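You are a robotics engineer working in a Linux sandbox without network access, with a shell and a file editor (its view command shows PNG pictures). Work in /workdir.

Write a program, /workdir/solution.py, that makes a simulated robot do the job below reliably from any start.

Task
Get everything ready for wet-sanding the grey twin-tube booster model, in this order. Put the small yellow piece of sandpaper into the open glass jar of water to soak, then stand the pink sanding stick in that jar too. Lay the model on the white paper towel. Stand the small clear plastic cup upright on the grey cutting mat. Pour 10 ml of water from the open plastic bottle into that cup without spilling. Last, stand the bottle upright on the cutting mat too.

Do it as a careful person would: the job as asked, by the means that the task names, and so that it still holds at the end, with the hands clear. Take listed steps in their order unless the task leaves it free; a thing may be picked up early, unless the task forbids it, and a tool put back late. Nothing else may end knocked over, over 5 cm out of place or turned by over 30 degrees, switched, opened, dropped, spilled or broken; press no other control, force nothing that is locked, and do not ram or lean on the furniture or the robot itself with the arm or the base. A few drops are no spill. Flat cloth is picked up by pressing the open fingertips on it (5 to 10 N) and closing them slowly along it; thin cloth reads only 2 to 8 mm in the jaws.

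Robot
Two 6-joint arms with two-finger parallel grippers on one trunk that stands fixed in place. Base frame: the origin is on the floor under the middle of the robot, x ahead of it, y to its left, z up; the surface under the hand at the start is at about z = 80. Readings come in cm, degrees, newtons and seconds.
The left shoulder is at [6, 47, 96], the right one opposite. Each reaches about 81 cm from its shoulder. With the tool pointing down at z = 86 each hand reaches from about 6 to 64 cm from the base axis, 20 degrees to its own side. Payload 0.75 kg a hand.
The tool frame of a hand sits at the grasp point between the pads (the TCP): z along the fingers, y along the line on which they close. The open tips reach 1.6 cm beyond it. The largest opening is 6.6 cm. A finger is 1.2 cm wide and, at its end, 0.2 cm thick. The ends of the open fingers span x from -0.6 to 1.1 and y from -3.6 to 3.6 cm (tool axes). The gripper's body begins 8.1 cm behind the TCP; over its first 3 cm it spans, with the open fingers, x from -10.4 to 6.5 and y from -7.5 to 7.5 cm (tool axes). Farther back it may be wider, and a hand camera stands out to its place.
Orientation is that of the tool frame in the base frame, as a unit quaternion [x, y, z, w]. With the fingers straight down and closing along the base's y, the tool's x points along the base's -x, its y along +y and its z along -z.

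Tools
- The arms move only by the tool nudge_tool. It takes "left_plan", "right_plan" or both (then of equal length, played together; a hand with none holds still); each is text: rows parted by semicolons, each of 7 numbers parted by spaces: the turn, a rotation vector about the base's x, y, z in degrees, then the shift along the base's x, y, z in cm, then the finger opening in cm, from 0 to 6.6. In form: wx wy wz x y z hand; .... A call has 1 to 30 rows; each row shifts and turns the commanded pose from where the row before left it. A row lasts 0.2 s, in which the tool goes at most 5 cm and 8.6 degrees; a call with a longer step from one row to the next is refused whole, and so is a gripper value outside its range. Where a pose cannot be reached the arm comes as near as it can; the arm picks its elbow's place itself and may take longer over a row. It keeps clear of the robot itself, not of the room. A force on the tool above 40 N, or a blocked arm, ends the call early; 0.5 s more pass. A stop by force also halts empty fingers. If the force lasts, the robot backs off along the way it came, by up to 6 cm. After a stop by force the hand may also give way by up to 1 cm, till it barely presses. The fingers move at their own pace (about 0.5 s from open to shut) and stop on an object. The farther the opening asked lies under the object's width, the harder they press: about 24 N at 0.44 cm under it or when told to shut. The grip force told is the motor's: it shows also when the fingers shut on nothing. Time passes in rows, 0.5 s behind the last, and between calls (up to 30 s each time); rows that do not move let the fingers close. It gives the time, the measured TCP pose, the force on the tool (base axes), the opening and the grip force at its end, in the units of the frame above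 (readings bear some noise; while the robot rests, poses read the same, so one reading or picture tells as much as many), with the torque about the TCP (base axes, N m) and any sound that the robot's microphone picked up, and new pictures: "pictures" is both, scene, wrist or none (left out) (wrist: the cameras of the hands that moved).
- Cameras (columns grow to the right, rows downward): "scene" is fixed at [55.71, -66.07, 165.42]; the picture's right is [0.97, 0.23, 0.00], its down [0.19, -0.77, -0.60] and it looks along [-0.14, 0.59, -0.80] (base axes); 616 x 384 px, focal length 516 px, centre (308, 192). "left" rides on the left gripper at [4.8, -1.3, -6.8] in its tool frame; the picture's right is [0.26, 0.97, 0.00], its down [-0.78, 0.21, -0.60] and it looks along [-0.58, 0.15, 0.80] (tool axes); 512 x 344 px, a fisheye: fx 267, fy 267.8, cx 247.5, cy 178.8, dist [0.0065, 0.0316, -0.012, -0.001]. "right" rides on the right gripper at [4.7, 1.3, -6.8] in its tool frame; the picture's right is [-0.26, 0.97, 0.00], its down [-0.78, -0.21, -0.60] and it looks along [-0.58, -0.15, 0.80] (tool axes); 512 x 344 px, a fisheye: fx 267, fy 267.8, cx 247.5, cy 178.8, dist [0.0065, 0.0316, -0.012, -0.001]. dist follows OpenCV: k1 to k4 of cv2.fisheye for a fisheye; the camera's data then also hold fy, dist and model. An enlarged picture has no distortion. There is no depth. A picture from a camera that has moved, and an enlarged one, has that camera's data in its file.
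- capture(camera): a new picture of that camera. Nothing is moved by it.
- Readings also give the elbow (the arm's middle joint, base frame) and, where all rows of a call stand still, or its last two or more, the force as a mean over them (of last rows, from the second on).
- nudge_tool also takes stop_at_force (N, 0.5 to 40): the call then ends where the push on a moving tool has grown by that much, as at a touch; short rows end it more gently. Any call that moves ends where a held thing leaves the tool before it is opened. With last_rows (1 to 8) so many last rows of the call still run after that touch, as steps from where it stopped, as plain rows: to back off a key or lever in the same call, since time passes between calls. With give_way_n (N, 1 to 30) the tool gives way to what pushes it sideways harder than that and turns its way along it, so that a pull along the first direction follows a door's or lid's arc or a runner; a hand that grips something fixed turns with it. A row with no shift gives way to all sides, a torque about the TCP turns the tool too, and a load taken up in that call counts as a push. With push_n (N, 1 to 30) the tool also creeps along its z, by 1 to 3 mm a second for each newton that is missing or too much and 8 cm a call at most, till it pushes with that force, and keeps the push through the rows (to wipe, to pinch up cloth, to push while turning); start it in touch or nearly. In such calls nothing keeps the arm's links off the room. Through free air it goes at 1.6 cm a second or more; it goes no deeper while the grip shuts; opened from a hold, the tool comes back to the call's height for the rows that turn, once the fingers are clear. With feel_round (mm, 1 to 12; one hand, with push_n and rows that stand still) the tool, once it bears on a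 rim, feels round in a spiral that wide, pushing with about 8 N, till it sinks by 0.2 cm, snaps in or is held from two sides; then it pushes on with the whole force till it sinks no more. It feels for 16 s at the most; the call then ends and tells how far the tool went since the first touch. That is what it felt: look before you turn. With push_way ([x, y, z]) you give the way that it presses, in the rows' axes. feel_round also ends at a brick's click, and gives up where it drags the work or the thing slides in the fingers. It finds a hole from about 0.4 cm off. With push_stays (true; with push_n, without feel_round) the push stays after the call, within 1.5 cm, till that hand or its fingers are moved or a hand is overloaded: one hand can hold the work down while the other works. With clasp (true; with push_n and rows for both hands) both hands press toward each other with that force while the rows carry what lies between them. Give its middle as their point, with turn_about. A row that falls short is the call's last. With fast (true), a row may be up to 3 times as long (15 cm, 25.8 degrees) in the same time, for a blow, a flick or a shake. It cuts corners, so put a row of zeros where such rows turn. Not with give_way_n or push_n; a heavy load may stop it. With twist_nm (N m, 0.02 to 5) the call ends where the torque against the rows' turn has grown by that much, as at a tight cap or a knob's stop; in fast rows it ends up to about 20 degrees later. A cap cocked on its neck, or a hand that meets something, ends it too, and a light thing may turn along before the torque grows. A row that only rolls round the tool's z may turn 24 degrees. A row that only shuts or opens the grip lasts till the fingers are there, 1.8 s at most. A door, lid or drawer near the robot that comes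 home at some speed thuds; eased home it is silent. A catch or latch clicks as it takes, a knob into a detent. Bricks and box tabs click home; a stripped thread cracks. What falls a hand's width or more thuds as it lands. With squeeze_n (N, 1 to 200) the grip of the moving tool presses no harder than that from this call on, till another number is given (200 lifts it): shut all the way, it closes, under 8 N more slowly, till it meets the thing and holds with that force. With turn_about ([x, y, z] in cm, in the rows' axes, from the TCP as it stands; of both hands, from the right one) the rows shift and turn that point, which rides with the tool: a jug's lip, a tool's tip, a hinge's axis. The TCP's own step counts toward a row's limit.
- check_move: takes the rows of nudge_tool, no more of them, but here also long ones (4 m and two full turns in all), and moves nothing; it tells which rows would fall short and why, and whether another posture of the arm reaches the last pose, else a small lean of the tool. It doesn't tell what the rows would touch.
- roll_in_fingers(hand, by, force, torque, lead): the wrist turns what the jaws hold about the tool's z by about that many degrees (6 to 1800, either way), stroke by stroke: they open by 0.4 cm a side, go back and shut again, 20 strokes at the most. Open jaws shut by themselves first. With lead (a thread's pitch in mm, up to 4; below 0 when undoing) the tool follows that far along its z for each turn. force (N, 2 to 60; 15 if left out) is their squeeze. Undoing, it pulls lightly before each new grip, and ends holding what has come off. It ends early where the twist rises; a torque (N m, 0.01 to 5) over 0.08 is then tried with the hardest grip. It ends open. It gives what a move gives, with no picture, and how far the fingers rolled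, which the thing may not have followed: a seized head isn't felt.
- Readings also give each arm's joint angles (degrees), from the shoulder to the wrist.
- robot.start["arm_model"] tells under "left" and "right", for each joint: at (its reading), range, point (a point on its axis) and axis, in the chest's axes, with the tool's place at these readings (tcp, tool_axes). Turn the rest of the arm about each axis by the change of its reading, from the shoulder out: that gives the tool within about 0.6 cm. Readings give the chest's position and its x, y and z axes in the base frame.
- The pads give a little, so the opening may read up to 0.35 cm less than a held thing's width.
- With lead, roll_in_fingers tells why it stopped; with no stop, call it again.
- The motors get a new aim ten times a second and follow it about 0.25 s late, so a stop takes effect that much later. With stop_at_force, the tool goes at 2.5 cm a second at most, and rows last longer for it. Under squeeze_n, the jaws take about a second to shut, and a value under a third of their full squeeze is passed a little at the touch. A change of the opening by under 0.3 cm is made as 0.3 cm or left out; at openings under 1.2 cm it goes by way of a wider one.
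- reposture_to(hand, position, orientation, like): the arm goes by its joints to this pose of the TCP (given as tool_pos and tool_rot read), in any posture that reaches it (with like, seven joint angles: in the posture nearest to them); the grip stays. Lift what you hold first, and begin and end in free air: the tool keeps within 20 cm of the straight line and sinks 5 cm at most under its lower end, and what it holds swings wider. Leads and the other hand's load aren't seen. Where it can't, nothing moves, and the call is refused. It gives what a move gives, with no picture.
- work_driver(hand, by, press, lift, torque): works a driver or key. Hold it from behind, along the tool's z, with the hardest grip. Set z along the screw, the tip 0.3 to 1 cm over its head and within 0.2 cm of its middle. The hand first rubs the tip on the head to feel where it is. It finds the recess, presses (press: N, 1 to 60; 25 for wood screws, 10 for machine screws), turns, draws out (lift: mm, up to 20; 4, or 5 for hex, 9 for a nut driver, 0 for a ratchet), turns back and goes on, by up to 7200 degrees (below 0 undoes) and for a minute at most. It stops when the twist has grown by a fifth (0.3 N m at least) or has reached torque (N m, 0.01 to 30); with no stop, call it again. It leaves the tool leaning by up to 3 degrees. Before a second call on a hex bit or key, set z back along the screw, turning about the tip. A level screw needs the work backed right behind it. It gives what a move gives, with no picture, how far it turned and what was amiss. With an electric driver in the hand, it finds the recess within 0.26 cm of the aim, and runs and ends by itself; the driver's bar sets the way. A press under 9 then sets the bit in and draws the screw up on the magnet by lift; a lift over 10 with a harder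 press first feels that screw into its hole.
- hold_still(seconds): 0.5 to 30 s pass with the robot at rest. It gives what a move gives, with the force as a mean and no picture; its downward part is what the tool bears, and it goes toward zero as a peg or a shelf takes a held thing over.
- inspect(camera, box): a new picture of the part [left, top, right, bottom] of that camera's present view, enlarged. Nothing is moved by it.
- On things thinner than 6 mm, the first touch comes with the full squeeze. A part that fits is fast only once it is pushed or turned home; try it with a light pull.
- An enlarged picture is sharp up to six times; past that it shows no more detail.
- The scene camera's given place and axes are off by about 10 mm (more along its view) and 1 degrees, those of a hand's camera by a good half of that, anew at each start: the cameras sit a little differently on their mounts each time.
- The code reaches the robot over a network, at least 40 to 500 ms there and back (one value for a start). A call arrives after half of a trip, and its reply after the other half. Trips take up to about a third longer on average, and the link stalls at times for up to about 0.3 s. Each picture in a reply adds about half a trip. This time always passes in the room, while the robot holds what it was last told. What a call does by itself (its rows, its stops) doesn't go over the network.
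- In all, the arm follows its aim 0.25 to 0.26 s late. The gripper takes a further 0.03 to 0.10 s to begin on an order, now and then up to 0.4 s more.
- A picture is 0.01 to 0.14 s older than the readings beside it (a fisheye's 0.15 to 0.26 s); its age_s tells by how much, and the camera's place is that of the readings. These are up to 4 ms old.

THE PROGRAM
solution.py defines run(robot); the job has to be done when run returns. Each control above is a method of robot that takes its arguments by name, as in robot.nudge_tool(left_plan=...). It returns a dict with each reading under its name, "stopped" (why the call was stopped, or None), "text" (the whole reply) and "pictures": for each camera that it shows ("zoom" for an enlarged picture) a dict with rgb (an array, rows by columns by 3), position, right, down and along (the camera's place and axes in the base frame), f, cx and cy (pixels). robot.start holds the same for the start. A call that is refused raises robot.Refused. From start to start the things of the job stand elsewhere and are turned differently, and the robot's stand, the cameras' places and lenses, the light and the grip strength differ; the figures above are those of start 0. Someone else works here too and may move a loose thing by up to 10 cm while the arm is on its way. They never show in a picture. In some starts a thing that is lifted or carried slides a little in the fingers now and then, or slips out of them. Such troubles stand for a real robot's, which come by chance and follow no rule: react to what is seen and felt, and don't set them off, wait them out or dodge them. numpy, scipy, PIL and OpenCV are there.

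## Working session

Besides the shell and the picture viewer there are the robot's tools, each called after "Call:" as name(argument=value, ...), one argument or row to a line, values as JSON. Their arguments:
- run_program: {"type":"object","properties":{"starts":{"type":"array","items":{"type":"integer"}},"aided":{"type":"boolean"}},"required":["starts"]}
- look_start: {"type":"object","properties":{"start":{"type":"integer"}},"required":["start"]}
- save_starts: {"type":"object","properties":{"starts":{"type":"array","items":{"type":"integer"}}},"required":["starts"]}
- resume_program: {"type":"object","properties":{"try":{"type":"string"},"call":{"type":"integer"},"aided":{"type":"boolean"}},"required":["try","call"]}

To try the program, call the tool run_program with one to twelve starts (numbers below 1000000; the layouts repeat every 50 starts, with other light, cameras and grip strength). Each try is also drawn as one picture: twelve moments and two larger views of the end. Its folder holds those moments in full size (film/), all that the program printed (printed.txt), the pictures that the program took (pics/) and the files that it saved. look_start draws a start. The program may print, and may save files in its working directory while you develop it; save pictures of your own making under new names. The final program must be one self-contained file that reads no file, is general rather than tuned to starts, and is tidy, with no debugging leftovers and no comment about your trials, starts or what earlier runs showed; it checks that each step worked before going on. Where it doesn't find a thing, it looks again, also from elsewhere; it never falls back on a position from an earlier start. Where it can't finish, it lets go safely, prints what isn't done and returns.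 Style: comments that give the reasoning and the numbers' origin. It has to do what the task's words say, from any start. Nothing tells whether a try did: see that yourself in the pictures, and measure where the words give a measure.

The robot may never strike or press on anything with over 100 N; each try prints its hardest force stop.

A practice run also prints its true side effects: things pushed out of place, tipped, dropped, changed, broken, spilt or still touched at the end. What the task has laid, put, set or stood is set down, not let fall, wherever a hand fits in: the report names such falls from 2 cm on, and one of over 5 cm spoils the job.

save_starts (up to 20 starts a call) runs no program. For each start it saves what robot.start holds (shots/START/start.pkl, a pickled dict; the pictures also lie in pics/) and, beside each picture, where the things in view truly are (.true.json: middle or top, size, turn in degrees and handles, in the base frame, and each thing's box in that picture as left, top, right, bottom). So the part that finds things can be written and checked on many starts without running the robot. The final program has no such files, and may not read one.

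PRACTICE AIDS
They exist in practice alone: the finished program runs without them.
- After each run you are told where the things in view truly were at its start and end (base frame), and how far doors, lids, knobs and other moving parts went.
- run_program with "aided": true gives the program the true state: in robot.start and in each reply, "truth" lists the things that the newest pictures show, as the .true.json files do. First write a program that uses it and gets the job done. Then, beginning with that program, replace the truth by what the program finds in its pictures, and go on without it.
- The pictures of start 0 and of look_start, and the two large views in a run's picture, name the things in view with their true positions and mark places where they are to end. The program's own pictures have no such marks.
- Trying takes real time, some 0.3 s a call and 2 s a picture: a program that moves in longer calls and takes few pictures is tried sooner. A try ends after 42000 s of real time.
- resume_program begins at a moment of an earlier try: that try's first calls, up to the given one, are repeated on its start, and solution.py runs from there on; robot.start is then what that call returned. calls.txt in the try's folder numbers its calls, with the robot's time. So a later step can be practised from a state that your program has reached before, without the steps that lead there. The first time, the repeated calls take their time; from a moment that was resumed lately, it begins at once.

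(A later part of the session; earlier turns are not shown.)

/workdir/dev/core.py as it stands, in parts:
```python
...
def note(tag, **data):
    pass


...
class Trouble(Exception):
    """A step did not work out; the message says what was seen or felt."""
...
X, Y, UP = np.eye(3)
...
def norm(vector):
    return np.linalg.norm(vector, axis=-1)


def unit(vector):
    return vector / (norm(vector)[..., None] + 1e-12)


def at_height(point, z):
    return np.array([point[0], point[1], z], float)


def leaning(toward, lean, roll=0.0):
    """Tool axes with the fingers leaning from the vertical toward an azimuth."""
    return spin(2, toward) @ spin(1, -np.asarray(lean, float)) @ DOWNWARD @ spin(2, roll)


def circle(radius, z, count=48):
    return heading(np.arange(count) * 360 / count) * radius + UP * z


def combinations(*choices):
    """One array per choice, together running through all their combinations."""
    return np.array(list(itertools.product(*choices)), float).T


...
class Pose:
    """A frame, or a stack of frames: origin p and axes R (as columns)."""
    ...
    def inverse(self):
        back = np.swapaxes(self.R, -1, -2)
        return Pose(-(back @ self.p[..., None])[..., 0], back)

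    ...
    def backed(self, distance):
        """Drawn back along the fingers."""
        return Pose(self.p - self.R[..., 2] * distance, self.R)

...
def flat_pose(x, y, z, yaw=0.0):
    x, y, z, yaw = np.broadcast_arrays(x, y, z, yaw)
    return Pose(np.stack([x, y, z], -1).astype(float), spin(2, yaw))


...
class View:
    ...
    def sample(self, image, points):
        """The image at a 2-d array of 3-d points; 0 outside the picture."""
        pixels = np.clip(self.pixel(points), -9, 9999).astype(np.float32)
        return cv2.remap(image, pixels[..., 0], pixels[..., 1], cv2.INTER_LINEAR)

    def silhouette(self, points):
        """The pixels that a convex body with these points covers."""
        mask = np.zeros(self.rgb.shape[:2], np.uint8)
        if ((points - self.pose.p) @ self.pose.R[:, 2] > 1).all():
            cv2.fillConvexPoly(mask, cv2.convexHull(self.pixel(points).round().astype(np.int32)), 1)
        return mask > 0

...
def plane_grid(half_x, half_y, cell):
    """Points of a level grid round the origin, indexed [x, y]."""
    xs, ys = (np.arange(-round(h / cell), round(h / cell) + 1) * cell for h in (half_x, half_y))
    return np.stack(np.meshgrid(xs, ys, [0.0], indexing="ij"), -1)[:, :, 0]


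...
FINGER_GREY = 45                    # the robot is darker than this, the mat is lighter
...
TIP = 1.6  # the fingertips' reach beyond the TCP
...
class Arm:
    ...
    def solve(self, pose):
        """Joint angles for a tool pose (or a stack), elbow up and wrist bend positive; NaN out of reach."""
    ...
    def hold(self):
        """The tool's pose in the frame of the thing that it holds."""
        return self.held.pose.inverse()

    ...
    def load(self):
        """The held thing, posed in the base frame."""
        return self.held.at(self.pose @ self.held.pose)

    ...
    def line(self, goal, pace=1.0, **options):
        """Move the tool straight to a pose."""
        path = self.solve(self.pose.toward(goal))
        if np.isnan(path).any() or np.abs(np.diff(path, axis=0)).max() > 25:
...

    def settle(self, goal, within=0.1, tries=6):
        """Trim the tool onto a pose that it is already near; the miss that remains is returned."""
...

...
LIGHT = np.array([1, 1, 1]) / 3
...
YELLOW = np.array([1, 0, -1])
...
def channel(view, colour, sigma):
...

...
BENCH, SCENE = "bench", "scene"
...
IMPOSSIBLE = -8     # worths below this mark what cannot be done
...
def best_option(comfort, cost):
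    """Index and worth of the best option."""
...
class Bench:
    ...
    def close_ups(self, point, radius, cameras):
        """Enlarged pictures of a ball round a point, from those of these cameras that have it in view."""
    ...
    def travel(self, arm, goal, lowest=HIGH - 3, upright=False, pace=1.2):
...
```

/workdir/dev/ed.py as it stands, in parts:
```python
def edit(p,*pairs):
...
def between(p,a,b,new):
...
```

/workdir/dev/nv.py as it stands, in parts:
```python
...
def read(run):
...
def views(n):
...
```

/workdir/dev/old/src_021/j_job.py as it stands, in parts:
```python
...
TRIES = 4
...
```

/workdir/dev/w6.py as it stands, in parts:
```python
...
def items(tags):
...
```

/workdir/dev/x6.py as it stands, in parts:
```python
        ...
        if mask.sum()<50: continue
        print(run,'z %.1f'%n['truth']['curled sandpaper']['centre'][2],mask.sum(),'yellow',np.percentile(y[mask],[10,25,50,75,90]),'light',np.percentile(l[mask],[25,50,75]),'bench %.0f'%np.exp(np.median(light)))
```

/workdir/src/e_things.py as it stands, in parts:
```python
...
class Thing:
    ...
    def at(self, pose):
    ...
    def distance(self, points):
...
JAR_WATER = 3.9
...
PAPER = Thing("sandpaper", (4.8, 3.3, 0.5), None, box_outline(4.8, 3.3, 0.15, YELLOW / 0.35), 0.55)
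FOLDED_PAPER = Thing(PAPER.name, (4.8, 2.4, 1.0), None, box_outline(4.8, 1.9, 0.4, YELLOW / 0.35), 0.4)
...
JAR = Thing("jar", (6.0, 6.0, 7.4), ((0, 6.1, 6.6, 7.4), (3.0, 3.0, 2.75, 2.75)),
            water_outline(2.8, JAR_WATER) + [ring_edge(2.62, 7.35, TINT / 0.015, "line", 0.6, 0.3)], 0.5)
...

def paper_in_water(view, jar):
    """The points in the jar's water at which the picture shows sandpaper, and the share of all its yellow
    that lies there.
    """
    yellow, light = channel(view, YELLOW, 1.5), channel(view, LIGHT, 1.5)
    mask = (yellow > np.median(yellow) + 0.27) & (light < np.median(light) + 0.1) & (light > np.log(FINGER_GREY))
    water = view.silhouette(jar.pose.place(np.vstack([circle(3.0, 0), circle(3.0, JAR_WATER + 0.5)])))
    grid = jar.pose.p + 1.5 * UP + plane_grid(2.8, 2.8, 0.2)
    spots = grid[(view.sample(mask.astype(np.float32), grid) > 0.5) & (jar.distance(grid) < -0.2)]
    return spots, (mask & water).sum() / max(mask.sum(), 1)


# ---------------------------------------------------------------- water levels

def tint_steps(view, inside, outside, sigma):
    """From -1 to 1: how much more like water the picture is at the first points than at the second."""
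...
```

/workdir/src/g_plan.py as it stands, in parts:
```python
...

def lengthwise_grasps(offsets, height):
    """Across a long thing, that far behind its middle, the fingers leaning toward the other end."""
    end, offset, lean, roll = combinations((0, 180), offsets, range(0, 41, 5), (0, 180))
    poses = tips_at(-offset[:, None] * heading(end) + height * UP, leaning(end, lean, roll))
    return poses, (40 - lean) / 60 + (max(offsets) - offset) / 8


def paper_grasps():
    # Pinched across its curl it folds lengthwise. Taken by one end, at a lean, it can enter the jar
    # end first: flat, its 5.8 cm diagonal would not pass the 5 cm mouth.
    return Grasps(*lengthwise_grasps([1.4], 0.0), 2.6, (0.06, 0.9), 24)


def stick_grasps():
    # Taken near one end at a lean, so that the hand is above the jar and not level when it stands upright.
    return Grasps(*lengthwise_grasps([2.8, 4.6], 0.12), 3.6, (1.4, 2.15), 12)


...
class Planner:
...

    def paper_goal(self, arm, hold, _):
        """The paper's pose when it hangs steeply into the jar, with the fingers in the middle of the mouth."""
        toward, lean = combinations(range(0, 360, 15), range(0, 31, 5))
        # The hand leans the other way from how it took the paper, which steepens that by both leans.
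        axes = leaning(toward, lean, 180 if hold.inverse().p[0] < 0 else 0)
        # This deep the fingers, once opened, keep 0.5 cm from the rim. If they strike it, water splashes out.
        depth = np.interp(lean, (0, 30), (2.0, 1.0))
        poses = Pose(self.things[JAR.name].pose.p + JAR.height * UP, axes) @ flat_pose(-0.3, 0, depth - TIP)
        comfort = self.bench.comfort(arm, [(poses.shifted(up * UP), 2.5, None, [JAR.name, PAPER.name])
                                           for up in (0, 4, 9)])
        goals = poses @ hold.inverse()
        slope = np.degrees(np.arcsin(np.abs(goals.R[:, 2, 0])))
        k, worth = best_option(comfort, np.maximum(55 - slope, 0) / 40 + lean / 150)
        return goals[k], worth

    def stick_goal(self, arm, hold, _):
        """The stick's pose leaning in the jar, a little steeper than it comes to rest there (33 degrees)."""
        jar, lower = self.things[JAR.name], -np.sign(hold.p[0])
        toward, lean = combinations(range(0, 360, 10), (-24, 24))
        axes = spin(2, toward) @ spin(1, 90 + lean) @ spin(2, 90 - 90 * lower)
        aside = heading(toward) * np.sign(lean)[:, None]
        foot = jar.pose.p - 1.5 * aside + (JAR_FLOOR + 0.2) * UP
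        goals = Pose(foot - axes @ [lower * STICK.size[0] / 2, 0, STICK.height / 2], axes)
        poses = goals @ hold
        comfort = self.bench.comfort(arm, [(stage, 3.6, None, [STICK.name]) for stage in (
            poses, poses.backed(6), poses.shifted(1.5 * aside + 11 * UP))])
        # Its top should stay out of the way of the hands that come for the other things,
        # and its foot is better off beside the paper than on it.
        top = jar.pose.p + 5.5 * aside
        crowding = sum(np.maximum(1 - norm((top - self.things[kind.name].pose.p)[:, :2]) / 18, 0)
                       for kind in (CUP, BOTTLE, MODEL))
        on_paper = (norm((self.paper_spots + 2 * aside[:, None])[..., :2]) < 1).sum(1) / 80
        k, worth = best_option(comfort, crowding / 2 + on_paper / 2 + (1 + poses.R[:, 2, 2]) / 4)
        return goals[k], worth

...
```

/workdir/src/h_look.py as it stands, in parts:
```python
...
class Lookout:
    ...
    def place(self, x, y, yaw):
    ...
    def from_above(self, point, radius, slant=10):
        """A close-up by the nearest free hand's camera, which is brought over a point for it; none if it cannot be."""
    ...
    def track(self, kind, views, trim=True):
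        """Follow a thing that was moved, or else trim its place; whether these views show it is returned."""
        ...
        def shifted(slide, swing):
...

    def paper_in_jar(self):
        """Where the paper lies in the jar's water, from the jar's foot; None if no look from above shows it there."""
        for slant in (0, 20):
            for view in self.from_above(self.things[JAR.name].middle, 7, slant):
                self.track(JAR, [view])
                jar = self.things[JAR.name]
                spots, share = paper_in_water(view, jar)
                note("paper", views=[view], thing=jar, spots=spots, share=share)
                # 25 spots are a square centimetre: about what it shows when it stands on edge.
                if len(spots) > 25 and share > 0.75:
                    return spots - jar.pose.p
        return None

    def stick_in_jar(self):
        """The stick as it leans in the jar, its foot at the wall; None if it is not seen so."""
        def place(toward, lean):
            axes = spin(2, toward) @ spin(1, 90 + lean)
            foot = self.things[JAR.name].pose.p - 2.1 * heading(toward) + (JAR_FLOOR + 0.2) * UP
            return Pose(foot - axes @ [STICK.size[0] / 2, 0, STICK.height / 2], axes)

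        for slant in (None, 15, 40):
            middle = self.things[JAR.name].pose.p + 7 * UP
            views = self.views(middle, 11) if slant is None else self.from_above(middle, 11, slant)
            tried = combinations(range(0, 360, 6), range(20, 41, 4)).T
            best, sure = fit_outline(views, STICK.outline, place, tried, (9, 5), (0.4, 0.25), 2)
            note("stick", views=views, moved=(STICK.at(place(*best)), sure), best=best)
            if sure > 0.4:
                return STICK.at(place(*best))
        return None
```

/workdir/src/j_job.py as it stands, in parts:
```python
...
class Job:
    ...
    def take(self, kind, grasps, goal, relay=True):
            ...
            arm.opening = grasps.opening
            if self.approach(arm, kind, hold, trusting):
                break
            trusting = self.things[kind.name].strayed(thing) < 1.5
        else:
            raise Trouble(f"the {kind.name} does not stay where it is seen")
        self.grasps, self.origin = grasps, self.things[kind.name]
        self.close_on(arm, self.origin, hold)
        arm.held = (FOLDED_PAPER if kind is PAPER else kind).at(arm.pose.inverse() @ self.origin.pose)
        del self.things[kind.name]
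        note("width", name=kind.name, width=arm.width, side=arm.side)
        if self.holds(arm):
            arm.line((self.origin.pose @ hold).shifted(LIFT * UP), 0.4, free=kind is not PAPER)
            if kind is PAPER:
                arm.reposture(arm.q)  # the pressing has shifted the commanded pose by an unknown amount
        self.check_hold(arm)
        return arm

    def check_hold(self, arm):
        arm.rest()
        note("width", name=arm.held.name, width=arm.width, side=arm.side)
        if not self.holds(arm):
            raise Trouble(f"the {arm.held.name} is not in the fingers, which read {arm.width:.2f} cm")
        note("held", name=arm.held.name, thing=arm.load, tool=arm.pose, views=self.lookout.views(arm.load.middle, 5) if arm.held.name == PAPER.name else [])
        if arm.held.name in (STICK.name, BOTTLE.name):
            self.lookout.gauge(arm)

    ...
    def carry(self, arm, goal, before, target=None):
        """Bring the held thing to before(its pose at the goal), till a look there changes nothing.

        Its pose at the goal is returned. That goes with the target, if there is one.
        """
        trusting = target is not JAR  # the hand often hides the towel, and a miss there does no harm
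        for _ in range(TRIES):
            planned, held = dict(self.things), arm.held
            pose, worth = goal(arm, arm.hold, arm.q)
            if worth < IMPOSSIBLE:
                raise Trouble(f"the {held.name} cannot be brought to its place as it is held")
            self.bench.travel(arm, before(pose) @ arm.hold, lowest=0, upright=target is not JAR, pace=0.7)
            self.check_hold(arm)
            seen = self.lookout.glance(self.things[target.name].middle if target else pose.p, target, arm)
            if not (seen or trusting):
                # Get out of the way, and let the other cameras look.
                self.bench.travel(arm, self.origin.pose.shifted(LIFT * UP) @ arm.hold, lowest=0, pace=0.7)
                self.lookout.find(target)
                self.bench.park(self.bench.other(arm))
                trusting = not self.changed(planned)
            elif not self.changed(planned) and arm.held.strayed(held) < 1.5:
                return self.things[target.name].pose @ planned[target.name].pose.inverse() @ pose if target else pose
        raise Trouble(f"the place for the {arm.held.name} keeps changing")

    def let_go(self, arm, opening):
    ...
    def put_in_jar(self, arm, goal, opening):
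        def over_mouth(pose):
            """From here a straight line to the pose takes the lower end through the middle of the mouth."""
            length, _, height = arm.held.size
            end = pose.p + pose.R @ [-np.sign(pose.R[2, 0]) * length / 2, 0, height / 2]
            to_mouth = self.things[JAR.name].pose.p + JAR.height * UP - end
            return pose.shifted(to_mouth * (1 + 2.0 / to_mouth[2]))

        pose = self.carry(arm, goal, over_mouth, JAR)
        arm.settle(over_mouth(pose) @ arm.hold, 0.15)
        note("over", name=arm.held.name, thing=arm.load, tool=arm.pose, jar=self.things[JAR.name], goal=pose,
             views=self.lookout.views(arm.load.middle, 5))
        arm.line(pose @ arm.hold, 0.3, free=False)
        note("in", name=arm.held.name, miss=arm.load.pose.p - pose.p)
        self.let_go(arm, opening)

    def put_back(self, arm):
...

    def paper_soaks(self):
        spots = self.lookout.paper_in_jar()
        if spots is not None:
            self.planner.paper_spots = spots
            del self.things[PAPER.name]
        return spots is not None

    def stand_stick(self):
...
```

```bash
cd /workdir/dev; cat > y2.py <<'E'
from nv import *
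import glob
for d in sorted(glob.glob('/workdir/runs/02[123]_start*')):
    run=d.split('/')[-1].replace('_start','_')
    ns=read(run)
    ins=[(n['name'][:9],n['miss'].round(1).tolist()) for n in ns if n['tag']=='in']
    for n in ns:
        if n['tag']=='paper':
            v=views(n)[0]; jar=n['thing']
            yellow, light = channel(v, YELLOW, 1.5), channel(v, LIGHT, 1.5)
            y=yellow-np.median(yellow)
            mask = (y > 0.27) & (light < np.median(light) + 0.1) & (light > np.log(FINGER_GREY))
            P=n['truth'].get('curled sandpaper',{}).get('centre')
            print(run,'z %.1f'%P[2] if P else None,'spots',len(n['spots']),'share %.2f'%n['share'],'px',mask.sum(),'y pct',np.percentile(y[mask],[25,50,75,90]).round(2) if mask.sum() else '', 'dry %.2f'%((y[mask]>0.68).mean() if mask.sum() else 0),ins)
E
python3 y2.py
```

```text
021_0 z 82.3 spots 168 share 1.00 px 11913 y pct [0.31 0.39 0.45 0.48] dry 0.00 []
021_1 z 80.7 spots 171 share 1.00 px 9499 y pct [0.38 0.42 0.46 0.48] dry 0.00 []
021_10 z 81.1 spots 176 share 1.00 px 8068 y pct [0.4  0.44 0.46 0.48] dry 0.00 []
021_11 z 81.3 spots 168 share 1.00 px 7139 y pct [0.4  0.44 0.47 0.49] dry 0.00 []
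021_17 z 80.3 spots 0 share 0.00 px 0 y pct  dry 0.00 []
021_17 z 80.3 spots 0 share 0.00 px 36 y pct [0.4  0.52 0.67 0.78] dry 0.25 []
021_17 z 80.4 spots 0 share 0.00 px 0 y pct  dry 0.00 []
021_17 z 80.4 spots 0 share 0.00 px 0 y pct  dry 0.00 []
021_17 z 80.4 spots 0 share 0.00 px 0 y pct  dry 0.00 []
021_17 z 80.4 spots 0 share 0.00 px 0 y pct  dry 0.00 []
021_17 z 80.4 spots 0 share 0.00 px 0 y pct  dry 0.00 []
021_17 z 80.4 spots 0 share 0.00 px 0 y pct  dry 0.00 []
021_2 z 84.6 spots 153 share 1.00 px 6489 y pct [0.84 0.96 1.09 1.17] dry 0.87 []
021_27 z 84.5 spots 156 share 1.00 px 6132 y pct [0.71 0.83 0.93 0.99] dry 0.80 []
021_29 z 80.7 spots 213 share 1.00 px 10392 y pct [0.41 0.45 0.48 0.51] dry 0.00 []
021_4 z 81.5 spots 162 share 1.00 px 7654 y pct [0.42 0.47 0.49 0.52] dry 0.00 []
021_5 z 81.5 spots 100 share 1.00 px 5562 y pct [0.38 0.43 0.48 0.52] dry 0.00 []
021_6 z 81.3 spots 159 share 1.00 px 8227 y pct [0.39 0.42 0.44 0.46] dry 0.00 []
021_8 z 80.8 spots 133 share 1.00 px 8571 y pct [0.37 0.41 0.45 0.47] dry 0.00 []
022_0 z 80.8 spots 174 share 1.00 px 12629 y pct [0.31 0.39 0.45 0.47] dry 0.00 []
022_12 z 81.7 spots 199 share 1.00 px 9092 y pct [0.41 0.44 0.48 0.5 ] dry 0.00 []
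022_13 z 80.8 spots 202 share 1.00 px 10415 y pct [0.4  0.44 0.48 0.5 ] dry 0.00 []
022_14 z 81.2 spots 168 share 1.00 px 9028 y pct [0.4  0.44 0.47 0.49] dry 0.00 []
022_15 z 80.8 spots 149 share 1.00 px 7888 y pct [0.38 0.42 0.46 0.49] dry 0.00 []
022_16 z 80.8 spots 141 share 1.00 px 7997 y pct [0.37 0.42 0.49 0.52] dry 0.00 []
022_18 z 81.2 spots 170 share 1.00 px 7104 y pct [0.4  0.43 0.46 0.52] dry 0.00 []
022_3 z 81.9 spots 94 share 1.00 px 6198 y pct [0.37 0.4  0.43 0.45] dry 0.00 []
022_7 z 85.9 spots 158 share 1.00 px 5896 y pct [0.99 1.16 1.29 1.35] dry 0.90 []
022_9 z 80.7 spots 138 share 1.00 px 9458 y pct [0.37 0.41 0.45 0.47] dry 0.00 []
023_15 z 80.3 spots 0 share 0.00 px 6442 y pct [0.87 0.98 1.07 1.17] dry 0.87 [('sandpaper', [0.0, -0.1, -0.0])]
023_15 z 80.3 spots 0 share 0.00 px 7845 y pct [0.88 0.99 1.07 1.19] dry 0.89 [('sandpaper', [0.0, -0.1, -0.0])]
023_15 z 82.3 spots 175 share 1.00 px 5450 y pct [0.44 0.51 0.56 0.61] dry 0.01 [('sandpaper', [0.0, -0.1, -0.0])]
023_17 z 81.4 spots 244 share 1.00 px 8657 y pct [0.43 0.48 0.53 0.58] dry 0.00 [('sandpaper', [-0.1, -0.1, -0.4])]
023_19 z 87.2 spots 226 share 0.76 px 11760 y pct [0.91 1.06 1.21 1.32] dry 0.87 [('sandpaper', [-0.2, 0.7, 1.6])]
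023_2 z 87.5 spots 252 share 0.64 px 18757 y pct [0.84 1.05 1.22 1.39] dry 0.87 [('sandpaper', [-0.1, 0.4, 1.3])]
023_2 z 87.5 spots 83 share 0.41 px 17532 y pct [0.77 1.03 1.25 1.38] dry 0.80 [('sandpaper', [-0.1, 0.4, 1.3])]
023_2 z 87.5 spots 227 share 0.61 px 17739 y pct [0.82 1.03 1.22 1.38] dry 0.86 [('sandpaper', [-0.1, 0.4, 1.3])]
023_2 z 87.5 spots 141 share 0.71 px 14930 y pct [0.85 1.02 1.15 1.29] dry 0.87 [('sandpaper', [-0.1, 0.4, 1.3])]
023_2 z 87.5 spots 230 share 0.62 px 17484 y pct [0.82 1.03 1.21 1.37] dry 0.86 [('sandpaper', [-0.1, 0.4, 1.3])]
023_2 z 87.5 spots 135 share 0.70 px 14964 y pct [0.85 1.02 1.15 1.29] dry 0.87 [('sandpaper', [-0.1, 0.4, 1.3])]
023_2 z 87.5 spots 231 share 0.61 px 17423 y pct [0.82 1.03 1.21 1.37] dry 0.86 [('sandpaper', [-0.1, 0.4, 1.3])]
023_2 z 87.5 spots 139 share 0.70 px 14985 y pct [0.84 1.01 1.14 1.28] dry 0.87 [('sandpaper', [-0.1, 0.4, 1.3])]
023_20 z 81.5 spots 181 share 1.00 px 6288 y pct [0.4  0.44 0.47 0.5 ] dry 0.00 [('sandpaper', [-0.2, -0.0, -0.2])]
023_22 z 81.5 spots 218 share 1.00 px 8615 y pct [0.42 0.48 0.51 0.53] dry 0.00 [('sandpaper', [-0.0, -0.0, -0.2])]
023_23 z 81.6 spots 285 share 1.00 px 9563 y pct [0.41 0.45 0.5  0.53] dry 0.00 [('sandpaper', [-0.1, -0.0, -0.1])]
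023_24 z 81.9 spots 225 share 1.00 px 7974 y pct [0.39 0.45 0.51 0.54] dry 0.00 [('sandpaper', [-0.0, 0.1, -0.1])]
023_27 z 82.5 spots 140 share 0.98 px 6148 y pct [0.47 0.52 0.55 0.58] dry 0.03 [('sandpaper', [0.5, 0.1, 1.5])]
023_28 z 81.2 spots 238 share 1.00 px 7971 y pct [0.39 0.43 0.47 0.49] dry 0.00 [('sandpaper', [-0.1, 0.0, -0.1])]
023_31 z 81.3 spots 243 share 1.00 px 8066 y pct [0.41 0.45 0.47 0.5 ] dry 0.00 [('sandpaper', [0.1, -0.3, 0.1])]
023_7 z 81.5 spots 241 share 1.00 px 8794 y pct [0.43 0.47 0.51 0.53] dry 0.00 [('sandpaper', [0.1, -0.0, -0.1])]
```

```bash
cd /workdir/dev; python3 nv.py 021_2,021_27,022_7,023_19,023_2,023_27 "tag=='paper' and call<(95 if 'start2' == n['dir'][-6:] and '023' in n['dir'] else 999)" 4 380 no
```

```text
7
```

View /workdir/dev/m.png

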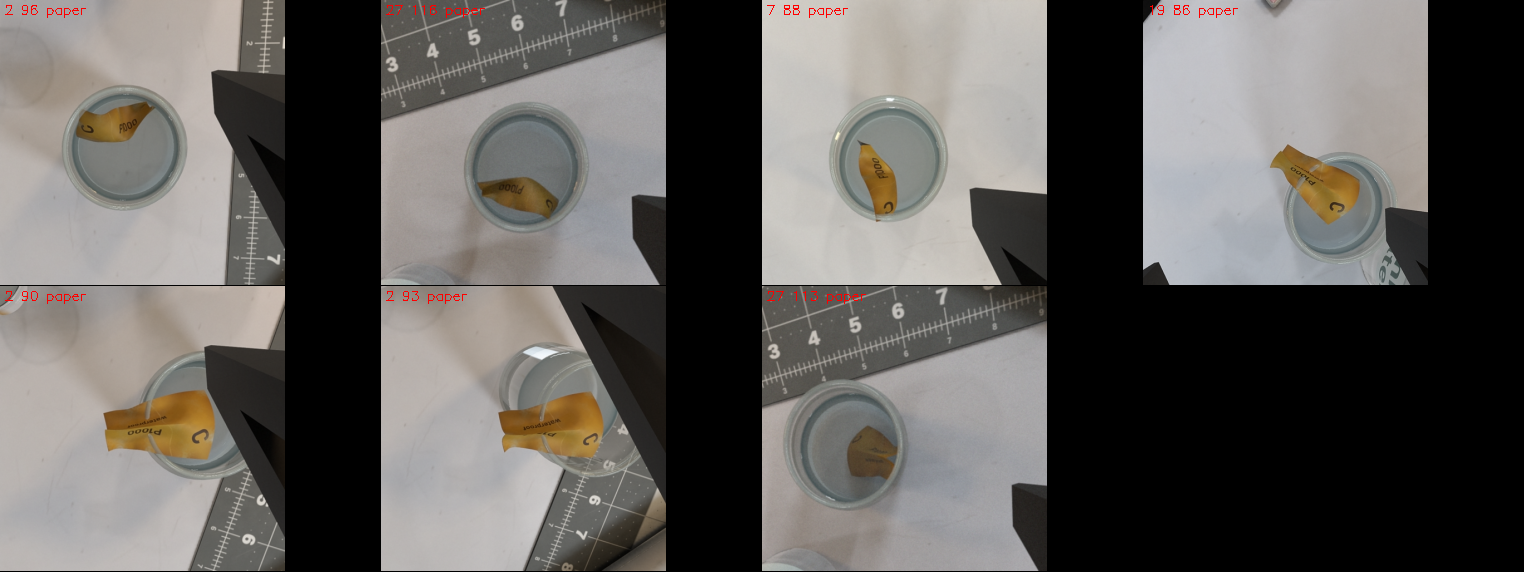

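```bash
cd /workdir/dev; cat ed.py build.py; cat > e1.py <<'E'
from ed import edit, between
between('e_things.py','def paper_in_water(view, jar):','# ---------------------------------------------------------------- water levels','''def paper_in_water(view, jar):
    """The points in the jar at which a picture from above shows sandpaper, and whether all of it is under water.

    Dry it is about 1.0 yellower than the bench, under the blue-green water only 0.45.
    """
    yellow, light = channel(view, YELLOW, 1.5), channel(view, LIGHT, 1.5)
    yellow -= np.median(yellow)
    paper = (yellow > 0.27) & (light < np.median(light) + 0.1) & (light > np.log(FINGER_GREY))
    water = view.silhouette(jar.pose.place(np.vstack([circle(3.0, 0), circle(3.0, JAR_WATER + 0.5)])))
    grid = jar.pose.p + 1.5 * UP + plane_grid(2.8, 2.8, 0.2)
    spots = grid[(view.sample(paper.astype(np.float32), grid) > 0.5) & (jar.distance(grid) < -0.2)]
    return spots, (paper & water & (yellow < 0.68)).sum() > 0.6 * paper.sum()


''')
between('h_look.py','    def paper_in_jar(self):','    def stick_in_jar(self):','''    def paper_in_jar(self):
        """Where the paper shows in the jar, from the jar's foot (None if it does not), and whether it is wet."""
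        for slant in (0, 20):
            for view in self.from_above(self.things[JAR.name].middle, 7, slant):
                self.track(JAR, [view] + self.bench.close_ups(self.things[JAR.name].middle, 17, [SCENE]))
                jar = self.things[JAR.name]
                spots, wet = paper_in_water(view, jar)
                note("paper", views=[view], thing=jar, spots=spots, wet=wet)
                if len(spots) > 25:  # a square centimetre: about what it shows when it stands on edge
                    return spots - jar.pose.p, wet
        return None, False

''')
between('g_plan.py','    def paper_goal(self, arm, hold, _):','    def stick_goal(','''    def fingers_in_jar(self, arm, axes, depth):
        """Tool poses with the nearly shut fingers that deep in the middle of the jar's mouth, and their comfort."""
        poses = Pose(self.things[JAR.name].pose.p + JAR.height * UP, axes) @ flat_pose(-0.3, 0, depth - TIP)
        return poses, self.bench.comfort(arm, [(poses.shifted(up * UP), 2.5, None, [JAR.name, PAPER.name])
                                               for up in (0, 4, 9)])

    def paper_goal(self, arm, hold, _):
        """The paper's pose when its free end hangs steeply into the jar."""
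        toward, lean, roll = combinations(range(0, 360, 15), range(0, 31, 5), (0, 180))
        # This deep the fingers, once opened, keep 0.5 cm from the rim. If they strike it, water splashes out.
        poses, comfort = self.fingers_in_jar(arm, leaning(toward, lean, roll), np.interp(lean, (0, 30), (2.0, 1.0)))
        goals = poses @ hold.inverse()
        # The fingers leant toward the free end when they took it.
        slope = np.degrees(np.arcsin(-goals.R[:, 2, 0] * np.sign(hold.R[0, 2])))
        k, worth = best_option(comfort * (slope > 15), np.maximum(55 - slope, 0) / 40 + lean / 150)
        return goals[k], worth

''')
edit('g_plan.py',('''def lengthwise_grasps(offsets, height):''','''def lengthwise_grasps(offsets, height, least_lean):'''),
 ('offsets, range(0, 41, 5), (0, 180))\n    poses = tips_at','offsets, range(least_lean, 41, 5), (0, 180))\n    poses = tips_at'),
 ('lengthwise_grasps([1.4], 0.0)','lengthwise_grasps([1.4], 0.0, 5)'),('lengthwise_grasps([2.8, 4.6], 0.12)','lengthwise_grasps([2.8, 4.6], 0.12, 0)'))
edit('j_job.py',('''        arm.held = (FOLDED_PAPER if kind is PAPER else kind).at(arm.pose.inverse() @ self.origin.pose)
''','''        if kind is PAPER:  # it slides along with the pressing fingertips, and its sides hang below them
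            arm.held = FOLDED_PAPER.at(hold.inverse() @ flat_pose(0, 0, -0.45))
        else:
            arm.held = kind.at(arm.pose.inverse() @ self.origin.pose)
'''),
('''        pose = self.carry(arm, goal, over_mouth, JAR)
        arm.settle(over_mouth(pose) @ arm.hold, 0.15)
        note("over", name=arm.held.name, thing=arm.load, tool=arm.pose, jar=self.things[JAR.name], goal=pose,
             views=self.lookout.views(arm.load.middle, 5))
        arm.line(pose @ arm.hold, 0.3, free=False)
        note("in", name=arm.held.name, miss=arm.load.pose.p - pose.p)
        self.let_go(arm, opening)
''','''        for _ in range(TRIES):
            pose = self.carry(arm, goal, over_mouth, JAR)
            arm.settle(over_mouth(pose) @ arm.hold, 0.15)
            note("over", name=arm.held.name, thing=arm.load, tool=arm.pose, jar=self.things[JAR.name], goal=pose)
            arm.line(pose @ arm.hold, 0.3, free=False)
            note("in", name=arm.held.name, miss=arm.pose.p - (pose @ arm.hold).p)
            if arm.pose.p[2] - (pose @ arm.hold).p[2] < 1.0:
                self.let_go(arm, opening)
                return
            arm.line(over_mouth(pose) @ arm.hold, 0.3, free=False)
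        raise Trouble(f"the {arm.held.name} is held up on its way into the jar")
'''),
('''    def paper_soaks(self):
        spots = self.lookout.paper_in_jar()
        if spots is not None:
            self.planner.paper_spots = spots
            del self.things[PAPER.name]
        return spots is not None
''','''    def poke_paper(self, spot):
        """Push paper that has caught in the jar's mouth down with shut fingers. They have 0.7 cm of play there."""
        arm = min(self.bench.arms, key=lambda arm: norm(arm.pose.p - self.things[JAR.name].middle))
        poses, comfort = self.planner.fingers_in_jar(arm, leaning(np.arange(0, 360, 15), 0), 2.6)
        k, worth = best_option(comfort, np.abs(arm.solve(poses) - arm.q).max(1) / 400)
        if worth > IMPOSSIBLE:
            pose, arm.opening = poses[k].shifted(0.3 * unit(at_height(spot, 0))), 0.0
            self.bench.travel(arm, pose.backed(5), lowest=0)
            arm.settle(pose.backed(5), 0.15)
            arm.line(pose, 0.3, free=False)
            arm.line(pose.backed(7), 0.5, free=False)

    def paper_soaks(self):
        spots, wet = self.lookout.paper_in_jar()
        for _ in range(2):
            if spots is not None and not wet:
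                self.poke_paper(spots.mean(0))
                spots, wet = self.lookout.paper_in_jar()
        if spots is None:
            return False
        if not wet:
            print("not done: the sandpaper is caught in the jar above the water")
        self.planner.paper_spots = spots
        del self.things[PAPER.name]
        return True
'''),
('''        note("held", name=arm.held.name, thing=arm.load, tool=arm.pose, views=self.lookout.views(arm.load.middle, 5) if arm.held.name == PAPER.name else [])
''','''        note("held", name=arm.held.name, thing=arm.load, tool=arm.pose)
'''))
E
python3 e1.py && python3 build.py && cat x9.py && cat ../solution.py
```

```text
def edit(p,*pairs):
    p='/workdir/src/'+p; s=open(p).read()
    for a,b in pairs:
        assert s.count(a)==1,(p,a,s.count(a))
        s=s.replace(a,b)
    open(p,'w').write(s)
def between(p,a,b,new):
    p='/workdir/src/'+p; s=open(p).read(); i=s.index(a); j=s.index(b,i) if b else len(s)
    open(p,'w').write(s[:i]+new+s[j:])
import glob
src=''.join(open(f).read() for f in sorted(glob.glob('/workdir/src/[a-z]_*.py')))
open('/workdir/dev/core.py','w').write(src.rstrip()+'\n')
from off import *
import time,sys
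lean=lambda P:int(np.degrees(np.arccos(np.clip(-P.R[2,2],-1,1))).round())
o=[]
for s in range(35):
    b=offline(s); P=Planner(b); t=b.things[PAPER.name]; w,a,h=P.choose(t,paper_grasps(),P.paper_goal)
    if a is None: o.append('%d none'%s); continue
    G,w2=P.paper_goal(a,h,None)
    o.append('%d %s%s end%d %d+%d w%.1f'%(s,a.side[0],'b' if h.inverse().p[0]<0 else 'a',h.p[0]>0,lean(t.pose@h),lean(G@h),w))
print(' | '.join(o))
import sys; sys.path.insert(0,'/workdir/dev')
import core, harness
def run(robot):
    harness.only(1); core.run(harness.spy(robot))
```

```bash
cd /workdir/dev; sed -i "s/'b' if h.inverse().p\[0\]<0 else 'a'/'b' if h.R[2,0]<0 else 'a'/" x9.py; time python3 x9.py
```

```text
0 rb end1 20+30 w0.3 | 1 rb end1 40+15 w0.5 | 2 rb end1 20+30 w0.3 | 3 rb end1 20+30 w0.3 | 4 rb end1 40+15 w0.5 | 5 rb end1 20+30 w0.3 | 6 rb end1 40+15 w0.5 | 7 rb end1 40+15 w0.5 | 8 rb end1 20+30 w0.3 | 9 rb end1 20+30 w0.3 | 10 rb end1 20+30 w0.3 | 11 rb end1 40+15 w0.5 | 12 rb end1 20+30 w0.3 | 13 rb end1 40+15 w0.8 | 14 rb end1 20+30 w0.3 | 15 rb end1 20+30 w0.3 | 16 rb end1 20+30 w0.3 | 17 ra end0 25+30 w0.4 | 18 rb end1 20+30 w0.3 | 19 rb end1 20+30 w0.3 | 20 rb end1 20+30 w0.3 | 21 rb end1 20+30 w0.3 | 22 rb end1 40+15 w0.8 | 23 rb end1 40+15 w0.5 | 24 rb end1 20+30 w0.3 | 25 rb end1 20+30 w0.3 | 26 rb end1 40+15 w0.8 | 27 rb end1 20+30 w0.3 | 28 rb end1 40+15 w0.5 | 29 rb end1 40+15 w0.8 | 30 rb end1 20+30 w0.3 | 31 rb end1 40+15 w0.8 | 32 rb end1 20+30 w0.3 | 33 rb end1 20+30 w0.3 | 34 rb end1 40+15 w0.8
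real	0m51.467s
user	0m40.240s
sys	0m7.900s
```

```bash
cd /workdir/dev; cat > y3.py <<'E'
from nv import *
for s in (0,3,7,9,12,13,14,15,16,18):
    ns=read('022_%d'%s); o=[]
    for n in ns:
        if n['tag']=='dip': o.append('%.1f/%.1fs:%.1f'%(n['peak'],n['seconds'],n['gain']))
    print(s,' '.join(o[-14:]), 't=%.0f'%ns[-1]['t'])
print(ns[-1]['truth'].keys()); 
for k,v in ns[-1]['truth'].items():
    if 'cup' in k or 'bottle' in k: print(k,v)
E
python3 y3.py; grep -n "dip\|level\|ring" ../runs/022_start9/log.txt | tail -30 | cut -c1-150; tail -5 ../runs/022_start9/log.txt; cat ../runs/022_start9/printed.txt
```

```text
0 88.1/1.0s:0.5 88.6/2.4s:1.3 89.2/2.4s:0.6 89.8/2.4s:2.7 90.4/1.8s:7.1 t=560
3 84.8/1.0s:0.5 85.3/2.4s:0.0 85.8/2.4s:0.4 86.4/2.4s:2.3 87.0/2.4s:7.7 t=475
7 82.3/1.0s:0.0 83.8/1.0s:0.4 84.5/1.0s:0.0 86.0/1.0s:0.0 86.7/1.0s:1.3 87.1/2.4s:3.9 87.6/1.6s:3.1 87.9/0.6s:1.1 t=582
9 84.1/1.0s:-0.4 86.8/1.0s:-0.9 87.5/1.0s:2.9 87.7/2.0s:11.3 t=416
12 72.0/1.0s:-0.5 73.5/1.0s:0.0 75.0/1.0s:0.2 76.5/1.0s:0.0 78.0/1.0s:0.2 79.5/1.0s:0.0 81.0/1.0s:-0.2 82.5/1.0s:0.0 84.0/1.0s:-0.2 85.5/1.0s:0.2 87.0/1.0s:0.2 88.5/1.0s:0.0 90.0/1.0s:7.3 90.6/0.4s:2.5 t=534
13 83.7/1.0s:-0.2 86.0/1.0s:0.0 86.7/1.0s:0.0 t=404
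14 83.9/1.0s:-0.2 85.4/1.0s:0.0 86.9/1.0s:2.2 87.0/2.4s:2.1 87.7/2.0s:7.4 t=519
15 76.8/1.0s:0.0 78.3/1.0s:-0.2 79.8/1.0s:-0.2 81.3/1.0s:0.0 82.8/1.0s:0.5 84.3/1.0s:-0.2 85.8/1.0s:0.2 87.3/1.0s:3.6 87.7/1.2s:4.1 88.0/0.6s:1.3 88.1/0.4s:0.9 t=506
16 81.6/1.0s:0.2 83.1/1.0s:0.0 84.6/1.0s:-0.2 86.1/1.0s:-0.5 87.6/1.0s:9.6 88.4/0.2s:2.0 t=391
18 77.9/1.0s:-0.2 81.3/1.0s:0.0 86.0/1.0s:0.0 86.7/1.0s:0.2 87.4/1.0s:2.2 87.6/2.4s:1.1 88.2/2.4s:5.1 88.6/0.6s:1.8 t=728
dict_keys(['curled sandpaper', 'rinse jar', 'fine sanding stick', 'twin booster model', 'paper towel', 'water cup', 'water bottle', 'unpainted model wing', 'stirring stick', 'cutting mat', 'black clamp handle', 'spring clamp', 'coarse sanding stick', 'primed model wing', 'shaker switch', 'masking tape strip', 'primer jar lid', 'bottle cap', 'primer jar', 'display base', 'wide brush', 'round brush', 'fine brush', 'booth fan switch', 'cement brush cap', 'thinner cap', 'paint jar lid', 'dark blue paint jar', 'cement pot', 'flat black paint jar', 'paint shaker', 'rocket core stage'])
water cup {'name': 'water cup', 'centre': [53.9, 2.9, 82.1], 'size': [4.5, 4.4, 3.8], 'yaw': -82.0, 'tilt': 0, 'foot_top_z': [80.2, 84.0]}
water bottle {'name': 'water bottle', 'centre': [61.3, 3.1, 88.3], 'size': [6.2, 6.2, 16.3], 'yaw': 46.0, 'tilt': 0, 'foot_top_z': [80.2, 96.5]}
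bottle cap {'name': 'bottle cap', 'centre': [74.1, 15.2, 80.5], 'size': [3.3, 3.3, 1.0], 'yaw': -90.0, 'tilt': 180, 'foot_top_z': [80.0, 80.9]}
365:    # ring thing=[42.35 -4.61 85.34] moved=[42.26 -4.92 85.34]/0.81 best=[-0.09 -0.31] miss=0.45 tilt=46.27
369:    # ring thing=[41.29 -5.19 84.86] moved=[41.38 -5.28 84.86]/0.84 best=[ 0.09 -0.09] miss=0.22 tilt=54.16
373:    # ring thing=[40.19 -5.37 84.61] moved=[40.19 -5.37 84.61]/0.80 best=[-0. -0.] miss=0.20 tilt=62.40
377:    # ring thing=[39.55 -5.94 84.58] moved=[39.55 -5.94 84.58]/0.72 best=[-0. -0.] miss=0.10 tilt=70.50
381:    # ring thing=[39.24 -6.23 84.79] moved=[39.24 -6.14 84.79]/0.53 best=[-0.    0.09] miss=0.11 tilt=78.26
385:    # ring thing=[39.28 -6.28 85.07] moved=[39.28 -6.41 85.07]/0.47 best=[-0.   -0.13] miss=0.12 tilt=80.65
390:    # level content=9.80 clear=0.79 poured=-0.36
391:    # dip peak=84.07 seconds=1.00 gain=-0.36 poured=-0.36
393:    # ring thing=[39.31 -6.45 85.05] moved=[39.4  -6.45 85.05]/0.46 best=[ 0.09 -0.  ] miss=0.22 tilt=80.81
397:    # ring thing=[39.45 -6.45 85.51] moved=[39.36 -6.45 85.51]/0.46 best=[-0.09 -0.  ] miss=0.16 tilt=82.70
402:    # level content=8.92 clear=0.77 poured=-1.23
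403:    # dip peak=86.78 seconds=1.00 gain=-0.88 poured=-1.23
405:    # ring thing=[39.18 -6.37 85.51] moved=[39.18 -6.37 85.51]/0.44 best=[-0. -0.] miss=0.06 tilt=83.43
410:    # level content=11.80 clear=0.78 poured=1.64
411:    # dip peak=87.48 seconds=1.00 gain=2.87 poured=1.64
413:    # ring thing=[39.2  -6.34 85.45] moved=[39.2  -6.34 85.45]/0.45 best=[-0. -0.] miss=0.02 tilt=83.42
417:    # level content=23.06 clear=0.77 poured=12.91
418:    # dip peak=87.73 seconds=2.00 gain=11.26 poured=12.91
283 412.9 real 2398 +6.7 nudge_tool  left rows 16 pos [37.52, 18.51, 116.18] F [10.4, -10.4, 7.8] w 6.59  
284 416.4 real 2407 +9.1 nudge_tool  left rows 15 pos [17.63, 33.36, 115.83] F [7.1, -3.5, 8.2] w 6.59  
285 416.4 real 2409 +1.9 inspect scene   
    # track name=jar thing=[ 44.27 -18.27  80.  ] stayed=[ 44.21 -18.34  80.  ]/0.32 moved=[ 44.2  -18.32  80.  ]/0.32
    # track name=bottle thing=[55.05 -5.61 80.2 ] stayed=[55.05 -5.61 80.2 ]/0.83 moved=[55.05 -5.61 80.2 ]/0.83
calibrated on 5 + 6 pictures, to 0.25 px
done: sandpaper into the jar
done: sanding stick into the jar
done: model onto the towel
done: cup onto the mat
poured 12.9 ml
done: 10 ml into the cup, bottle onto the mat
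```

```bash
cd /workdir/runs; awk '/step name=bottle/{f=1} f' 022_start9/log.txt | cut -c1-150 | sed -n 40,130p
```

```text
225 323.4 real 789 +1.7 nudge_tool  left rows 1 pos [48.37, -0.44, 90.75] F [-1.3, 3.5, 3.4] w 5.35  
    # width name=bottle width=5.35 side=left
226 323.4 real 790 +1.3 inspect scene   
227 323.4 real 793 +2.8 inspect left   
228 323.4 real 795 +2.4 inspect right   
    # gauge name=bottle thing=[46.53 -1.57 83.39] best=[-0.98 -3.22] before=0.52 moved=[46.57 -1.57 82.41]/0.52
229 323.4 real 798 +2.3 inspect scene   
230 323.4 real 801 +3.0 inspect left   
231 323.4 real 803 +1.9 inspect right   
    # track name=jar thing=[ 44.27 -18.27  80.  ] stayed=[ 44.13 -18.2   80.  ]/0.27 moved=[ 44.11 -18.2   80.  ]/0.27
    # track name=cup thing=[53.99  2.27 80.2 ] stayed=[53.99  2.27 80.2 ]/0.83 moved=[53.99  2.27 80.2 ]/0.83
232 323.4 real 808 +4.0 inspect right   
    # own name=cup thing=[53.99  2.27 80.2 ] stayed=[53.96  2.22 80.2 ]/0.79
233 323.4 real 811 +2.9 inspect right   
    # cup thing=[53.95  2.22 80.2 ] stayed=[53.95  2.21 80.2 ]/0.79 tilt=0.00 time=323.40
234 329.8 real 823 +12.5 nudge_tool  left rows 18 pos [48.63, -0.6, 90.23] F [0.1, -2.4, -9.3] w 5.35  
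235 333.7 real 837 +13.7 nudge_tool  left rows 17 pos [48.09, -1.09, 89.71] F [-0.4, 0.4, -9.0] w 5.35  
236 333.7 real 840 +2.5 inspect right   
    # ring thing=[42.35 -4.61 85.34] moved=[42.26 -4.92 85.34]/0.81 best=[-0.09 -0.31] miss=0.45 tilt=46.27
    # neck moved=[42.26 -4.92 85.34]/1 lack=34.28 clear=0.49 tilt=46.27
237 336.3 real 849 +9.7 nudge_tool  left rows 9 pos [47.46, -1.23, 88.41] F [-9.5, 9.6, 2.1] w 5.35  
238 336.3 real 852 +3.1 inspect right   
    # ring thing=[41.29 -5.19 84.86] moved=[41.38 -5.28 84.86]/0.84 best=[ 0.09 -0.09] miss=0.22 tilt=54.16
    # neck moved=[41.38 -5.28 84.86]/1 lack=28.78 clear=0.37 tilt=54.16
239 338.8 real 862 +9.5 nudge_tool  left rows 9 pos [46.57, -1.3, 87.32] F [-10.7, 11.3, 1.2] w 5.35  
240 338.8 real 864 +2.2 inspect right   
    # ring thing=[40.19 -5.37 84.61] moved=[40.19 -5.37 84.61]/0.80 best=[-0. -0.] miss=0.20 tilt=62.40
    # neck moved=[40.19 -5.37 84.61]/1 lack=23.48 clear=0.55 tilt=62.40
241 341.1 real 872 +7.6 nudge_tool  left rows 8 pos [46.13, -1.83, 86.46] F [-14.6, 12.7, 1.2] w 5.35  
242 341.1 real 876 +3.9 inspect right   
    # ring thing=[39.55 -5.94 84.58] moved=[39.55 -5.94 84.58]/0.72 best=[-0. -0.] miss=0.10 tilt=70.50
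    # neck moved=[39.55 -5.94 84.58]/1 lack=15.21 clear=0.73 tilt=70.50
243 343.3 real 882 +6.6 nudge_tool  left rows 7 pos [45.95, -2.12, 85.86] F [-13.6, 12.6, 2.6] w 5.35  
244 343.3 real 885 +2.3 inspect right   
    # ring thing=[39.24 -6.23 84.79] moved=[39.24 -6.14 84.79]/0.53 best=[-0.    0.09] miss=0.11 tilt=78.26
    # neck moved=[39.24 -6.14 84.79]/1 lack=8.12 clear=0.76 tilt=78.26
245 344.4 real 904 +18.9 nudge_tool  left rows 2 pos [46.02, -2.25, 85.89] F [-13.4, 9.9, 3.8] w 5.35  
246 344.4 real 908 +4.8 inspect right   
    # ring thing=[39.28 -6.28 85.07] moved=[39.28 -6.41 85.07]/0.47 best=[-0.   -0.13] miss=0.12 tilt=80.65
    # neck moved=[39.28 -6.41 85.07]/1 lack=7.64 clear=0.70 tilt=80.65
247 346.9 real 1094 +185.2 nudge_tool  left rows 9 pos [46.05, -2.29, 85.85] F [-2.6, 1.2, 3.4] w 5.35  
248 346.9 real 1100 +6.6 inspect right   
    # cup thing=[53.95  2.21 80.2 ] stayed=[53.95  2.22 80.2 ]/0.70 tilt=80.57 time=346.90
    # level content=9.80 clear=0.79 poured=-0.36
    # dip peak=84.07 seconds=1.00 gain=-0.36 poured=-0.36
249 346.9 real 1116 +16.0 inspect right   
    # ring thing=[39.31 -6.45 85.05] moved=[39.4  -6.45 85.05]/0.46 best=[ 0.09 -0.  ] miss=0.22 tilt=80.81
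    # neck moved=[39.4  -6.45 85.05]/1 lack=7.62 clear=0.69 tilt=80.81
250 348.2 real 1169 +52.9 nudge_tool  left rows 2 pos [46.11, -2.29, 86.12] F [-1.1, -1.1, 2.1] w 5.35  
251 348.2 real 1180 +10.8 inspect right   
    # ring thing=[39.45 -6.45 85.51] moved=[39.36 -6.45 85.51]/0.46 best=[-0.09 -0.  ] miss=0.16 tilt=82.70
    # neck moved=[39.36 -6.45 85.51]/1 lack=5.41 clear=0.70 tilt=82.70
252 350.8 real 1434 +254.1 nudge_tool  left rows 9 pos [45.94, -2.23, 86.03] F [2.4, -2.2, 1.8] w 5.35  
253 350.8 real 1443 +8.9 inspect right   
    # cup thing=[53.95  2.21 80.2 ] stayed=[53.99  2.18 80.2 ]/0.67 tilt=83.28 time=350.80
    # level content=8.92 clear=0.77 poured=-1.23
    # dip peak=86.78 seconds=1.00 gain=-0.88 poured=-1.23
254 350.8 real 1467 +23.8 inspect right   
    # ring thing=[39.18 -6.37 85.51] moved=[39.18 -6.37 85.51]/0.44 best=[-0. -0.] miss=0.06 tilt=83.43
    # neck moved=[39.18 -6.37 85.51]/1 lack=4.96 clear=0.70 tilt=83.43
255 353.5 real 1702 +235.4 nudge_tool  left rows 9 pos [45.97, -2.2, 85.98] F [-4.2, 3.1, 1.1] w 5.35  
256 353.5 real 1713 +10.4 inspect right   
    # cup thing=[53.95  2.21 80.2 ] stayed=[53.92  2.33 80.2 ]/0.62 tilt=83.28 time=353.50
    # level content=11.80 clear=0.78 poured=1.64
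    # dip peak=87.48 seconds=1.00 gain=2.87 poured=1.64
257 353.5 real 1739 +25.9 inspect right   
    # ring thing=[39.2  -6.34 85.45] moved=[39.2  -6.34 85.45]/0.45 best=[-0. -0.] miss=0.02 tilt=83.42
258 357.2 real 2024 +285.5 nudge_tool  left rows 14 pos [46.03, -2.15, 85.91] F [-1.8, 2.7, 2.0] w 5.33  
259 357.2 real 2034 +10.1 inspect right   
    # cup thing=[53.95  2.21 80.2 ] stayed=[54.    2.21 80.2 ]/0.36 tilt=83.28 time=357.20
    # level content=23.06 clear=0.77 poured=12.91
    # dip peak=87.73 seconds=2.00 gain=11.26 poured=12.91
260 362.4 real 2253 +218.8 nudge_tool  left rows 22 pos [48.23, -0.26, 89.32] F [12.9, -16.2, -6.4] w 5.33  
261 367.2 real 2270 +16.4 nudge_tool  left rows 21 pos [48.33, -0.32, 92.01] F [-0.2, 1.9, 4.6] w 5.32  
  >> poured 12.9 ml
262 371.6 real 2281 +11.9 nudge_tool  right rows 19 pos [36.64, -13.93, 119.7] F [12.6, 8.6, 8.4] w 6.59  
263 375.8 real 2293 +11.5 nudge_tool  right rows 18 pos [18.09, -32.54, 116.36] F [3.0, 6.7, 8.5] w 6.59  
264 379.8 real 2303 +9.7 nudge_tool  left rows 17 pos [57.38, -4.43, 91.25] F [-9.4, 8.2, 7.3] w 5.32  
265 380.6 real 2305 +1.8 nudge_tool  left rows 1 pos [57.4, -4.44, 91.25] F [-9.0, 7.7, 6.2] w 5.32  
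    # width name=bottle width=5.32 side=left
266 380.6 real 2306 +1.4 inspect scene   
267 380.6 real 2309 +2.5 inspect left   
    # gauge name=bottle thing=[55.41 -5.38 83.64] best=[-0.17  0.8 ] before=0.15 moved=[55.4  -5.38 83.48]/0.96
268 380.6 real 2310 +1.8 inspect scene   
    # track name=jar thing=[ 44.27 -18.27  80.  ] stayed=[ 44.13 -18.27  80.  ]/0.24 moved=[ 44.13 -18.25  80.  ]/0.24
269 383.4 real 2317 +6.9 nudge_tool  left rows 8 pos [57.23, -4.63, 90.11] F [3.5, -1.0, 2.8] w 5.32  
270 385.7 real 2330 +12.8 nudge_tool  left rows 8 pos [57.3, -4.61, 88.11] F [-7.5, 7.7, 6.7] w 5.32  
    # down name=bottle miss=[ 0.   -0.04 -0.05]
271 387.2 real 2337 +7.1 nudge_tool  left rows 4 pos [57.34, -4.55, 88.1] F [-3.8, 6.2, 5.1] w 6.59  
272 390.0 real 2343 +5.7 nudge_tool  left rows 11 pos [52.07, -0.82, 90.74] F [13.6, -14.7, -8.2] w 6.59  
273 396.6 real 2356 +12.7 nudge_tool  left rows 29 pos [17.42, 33.27, 115.92] F [6.8, -4.7, 8.2] w 6.59  
```

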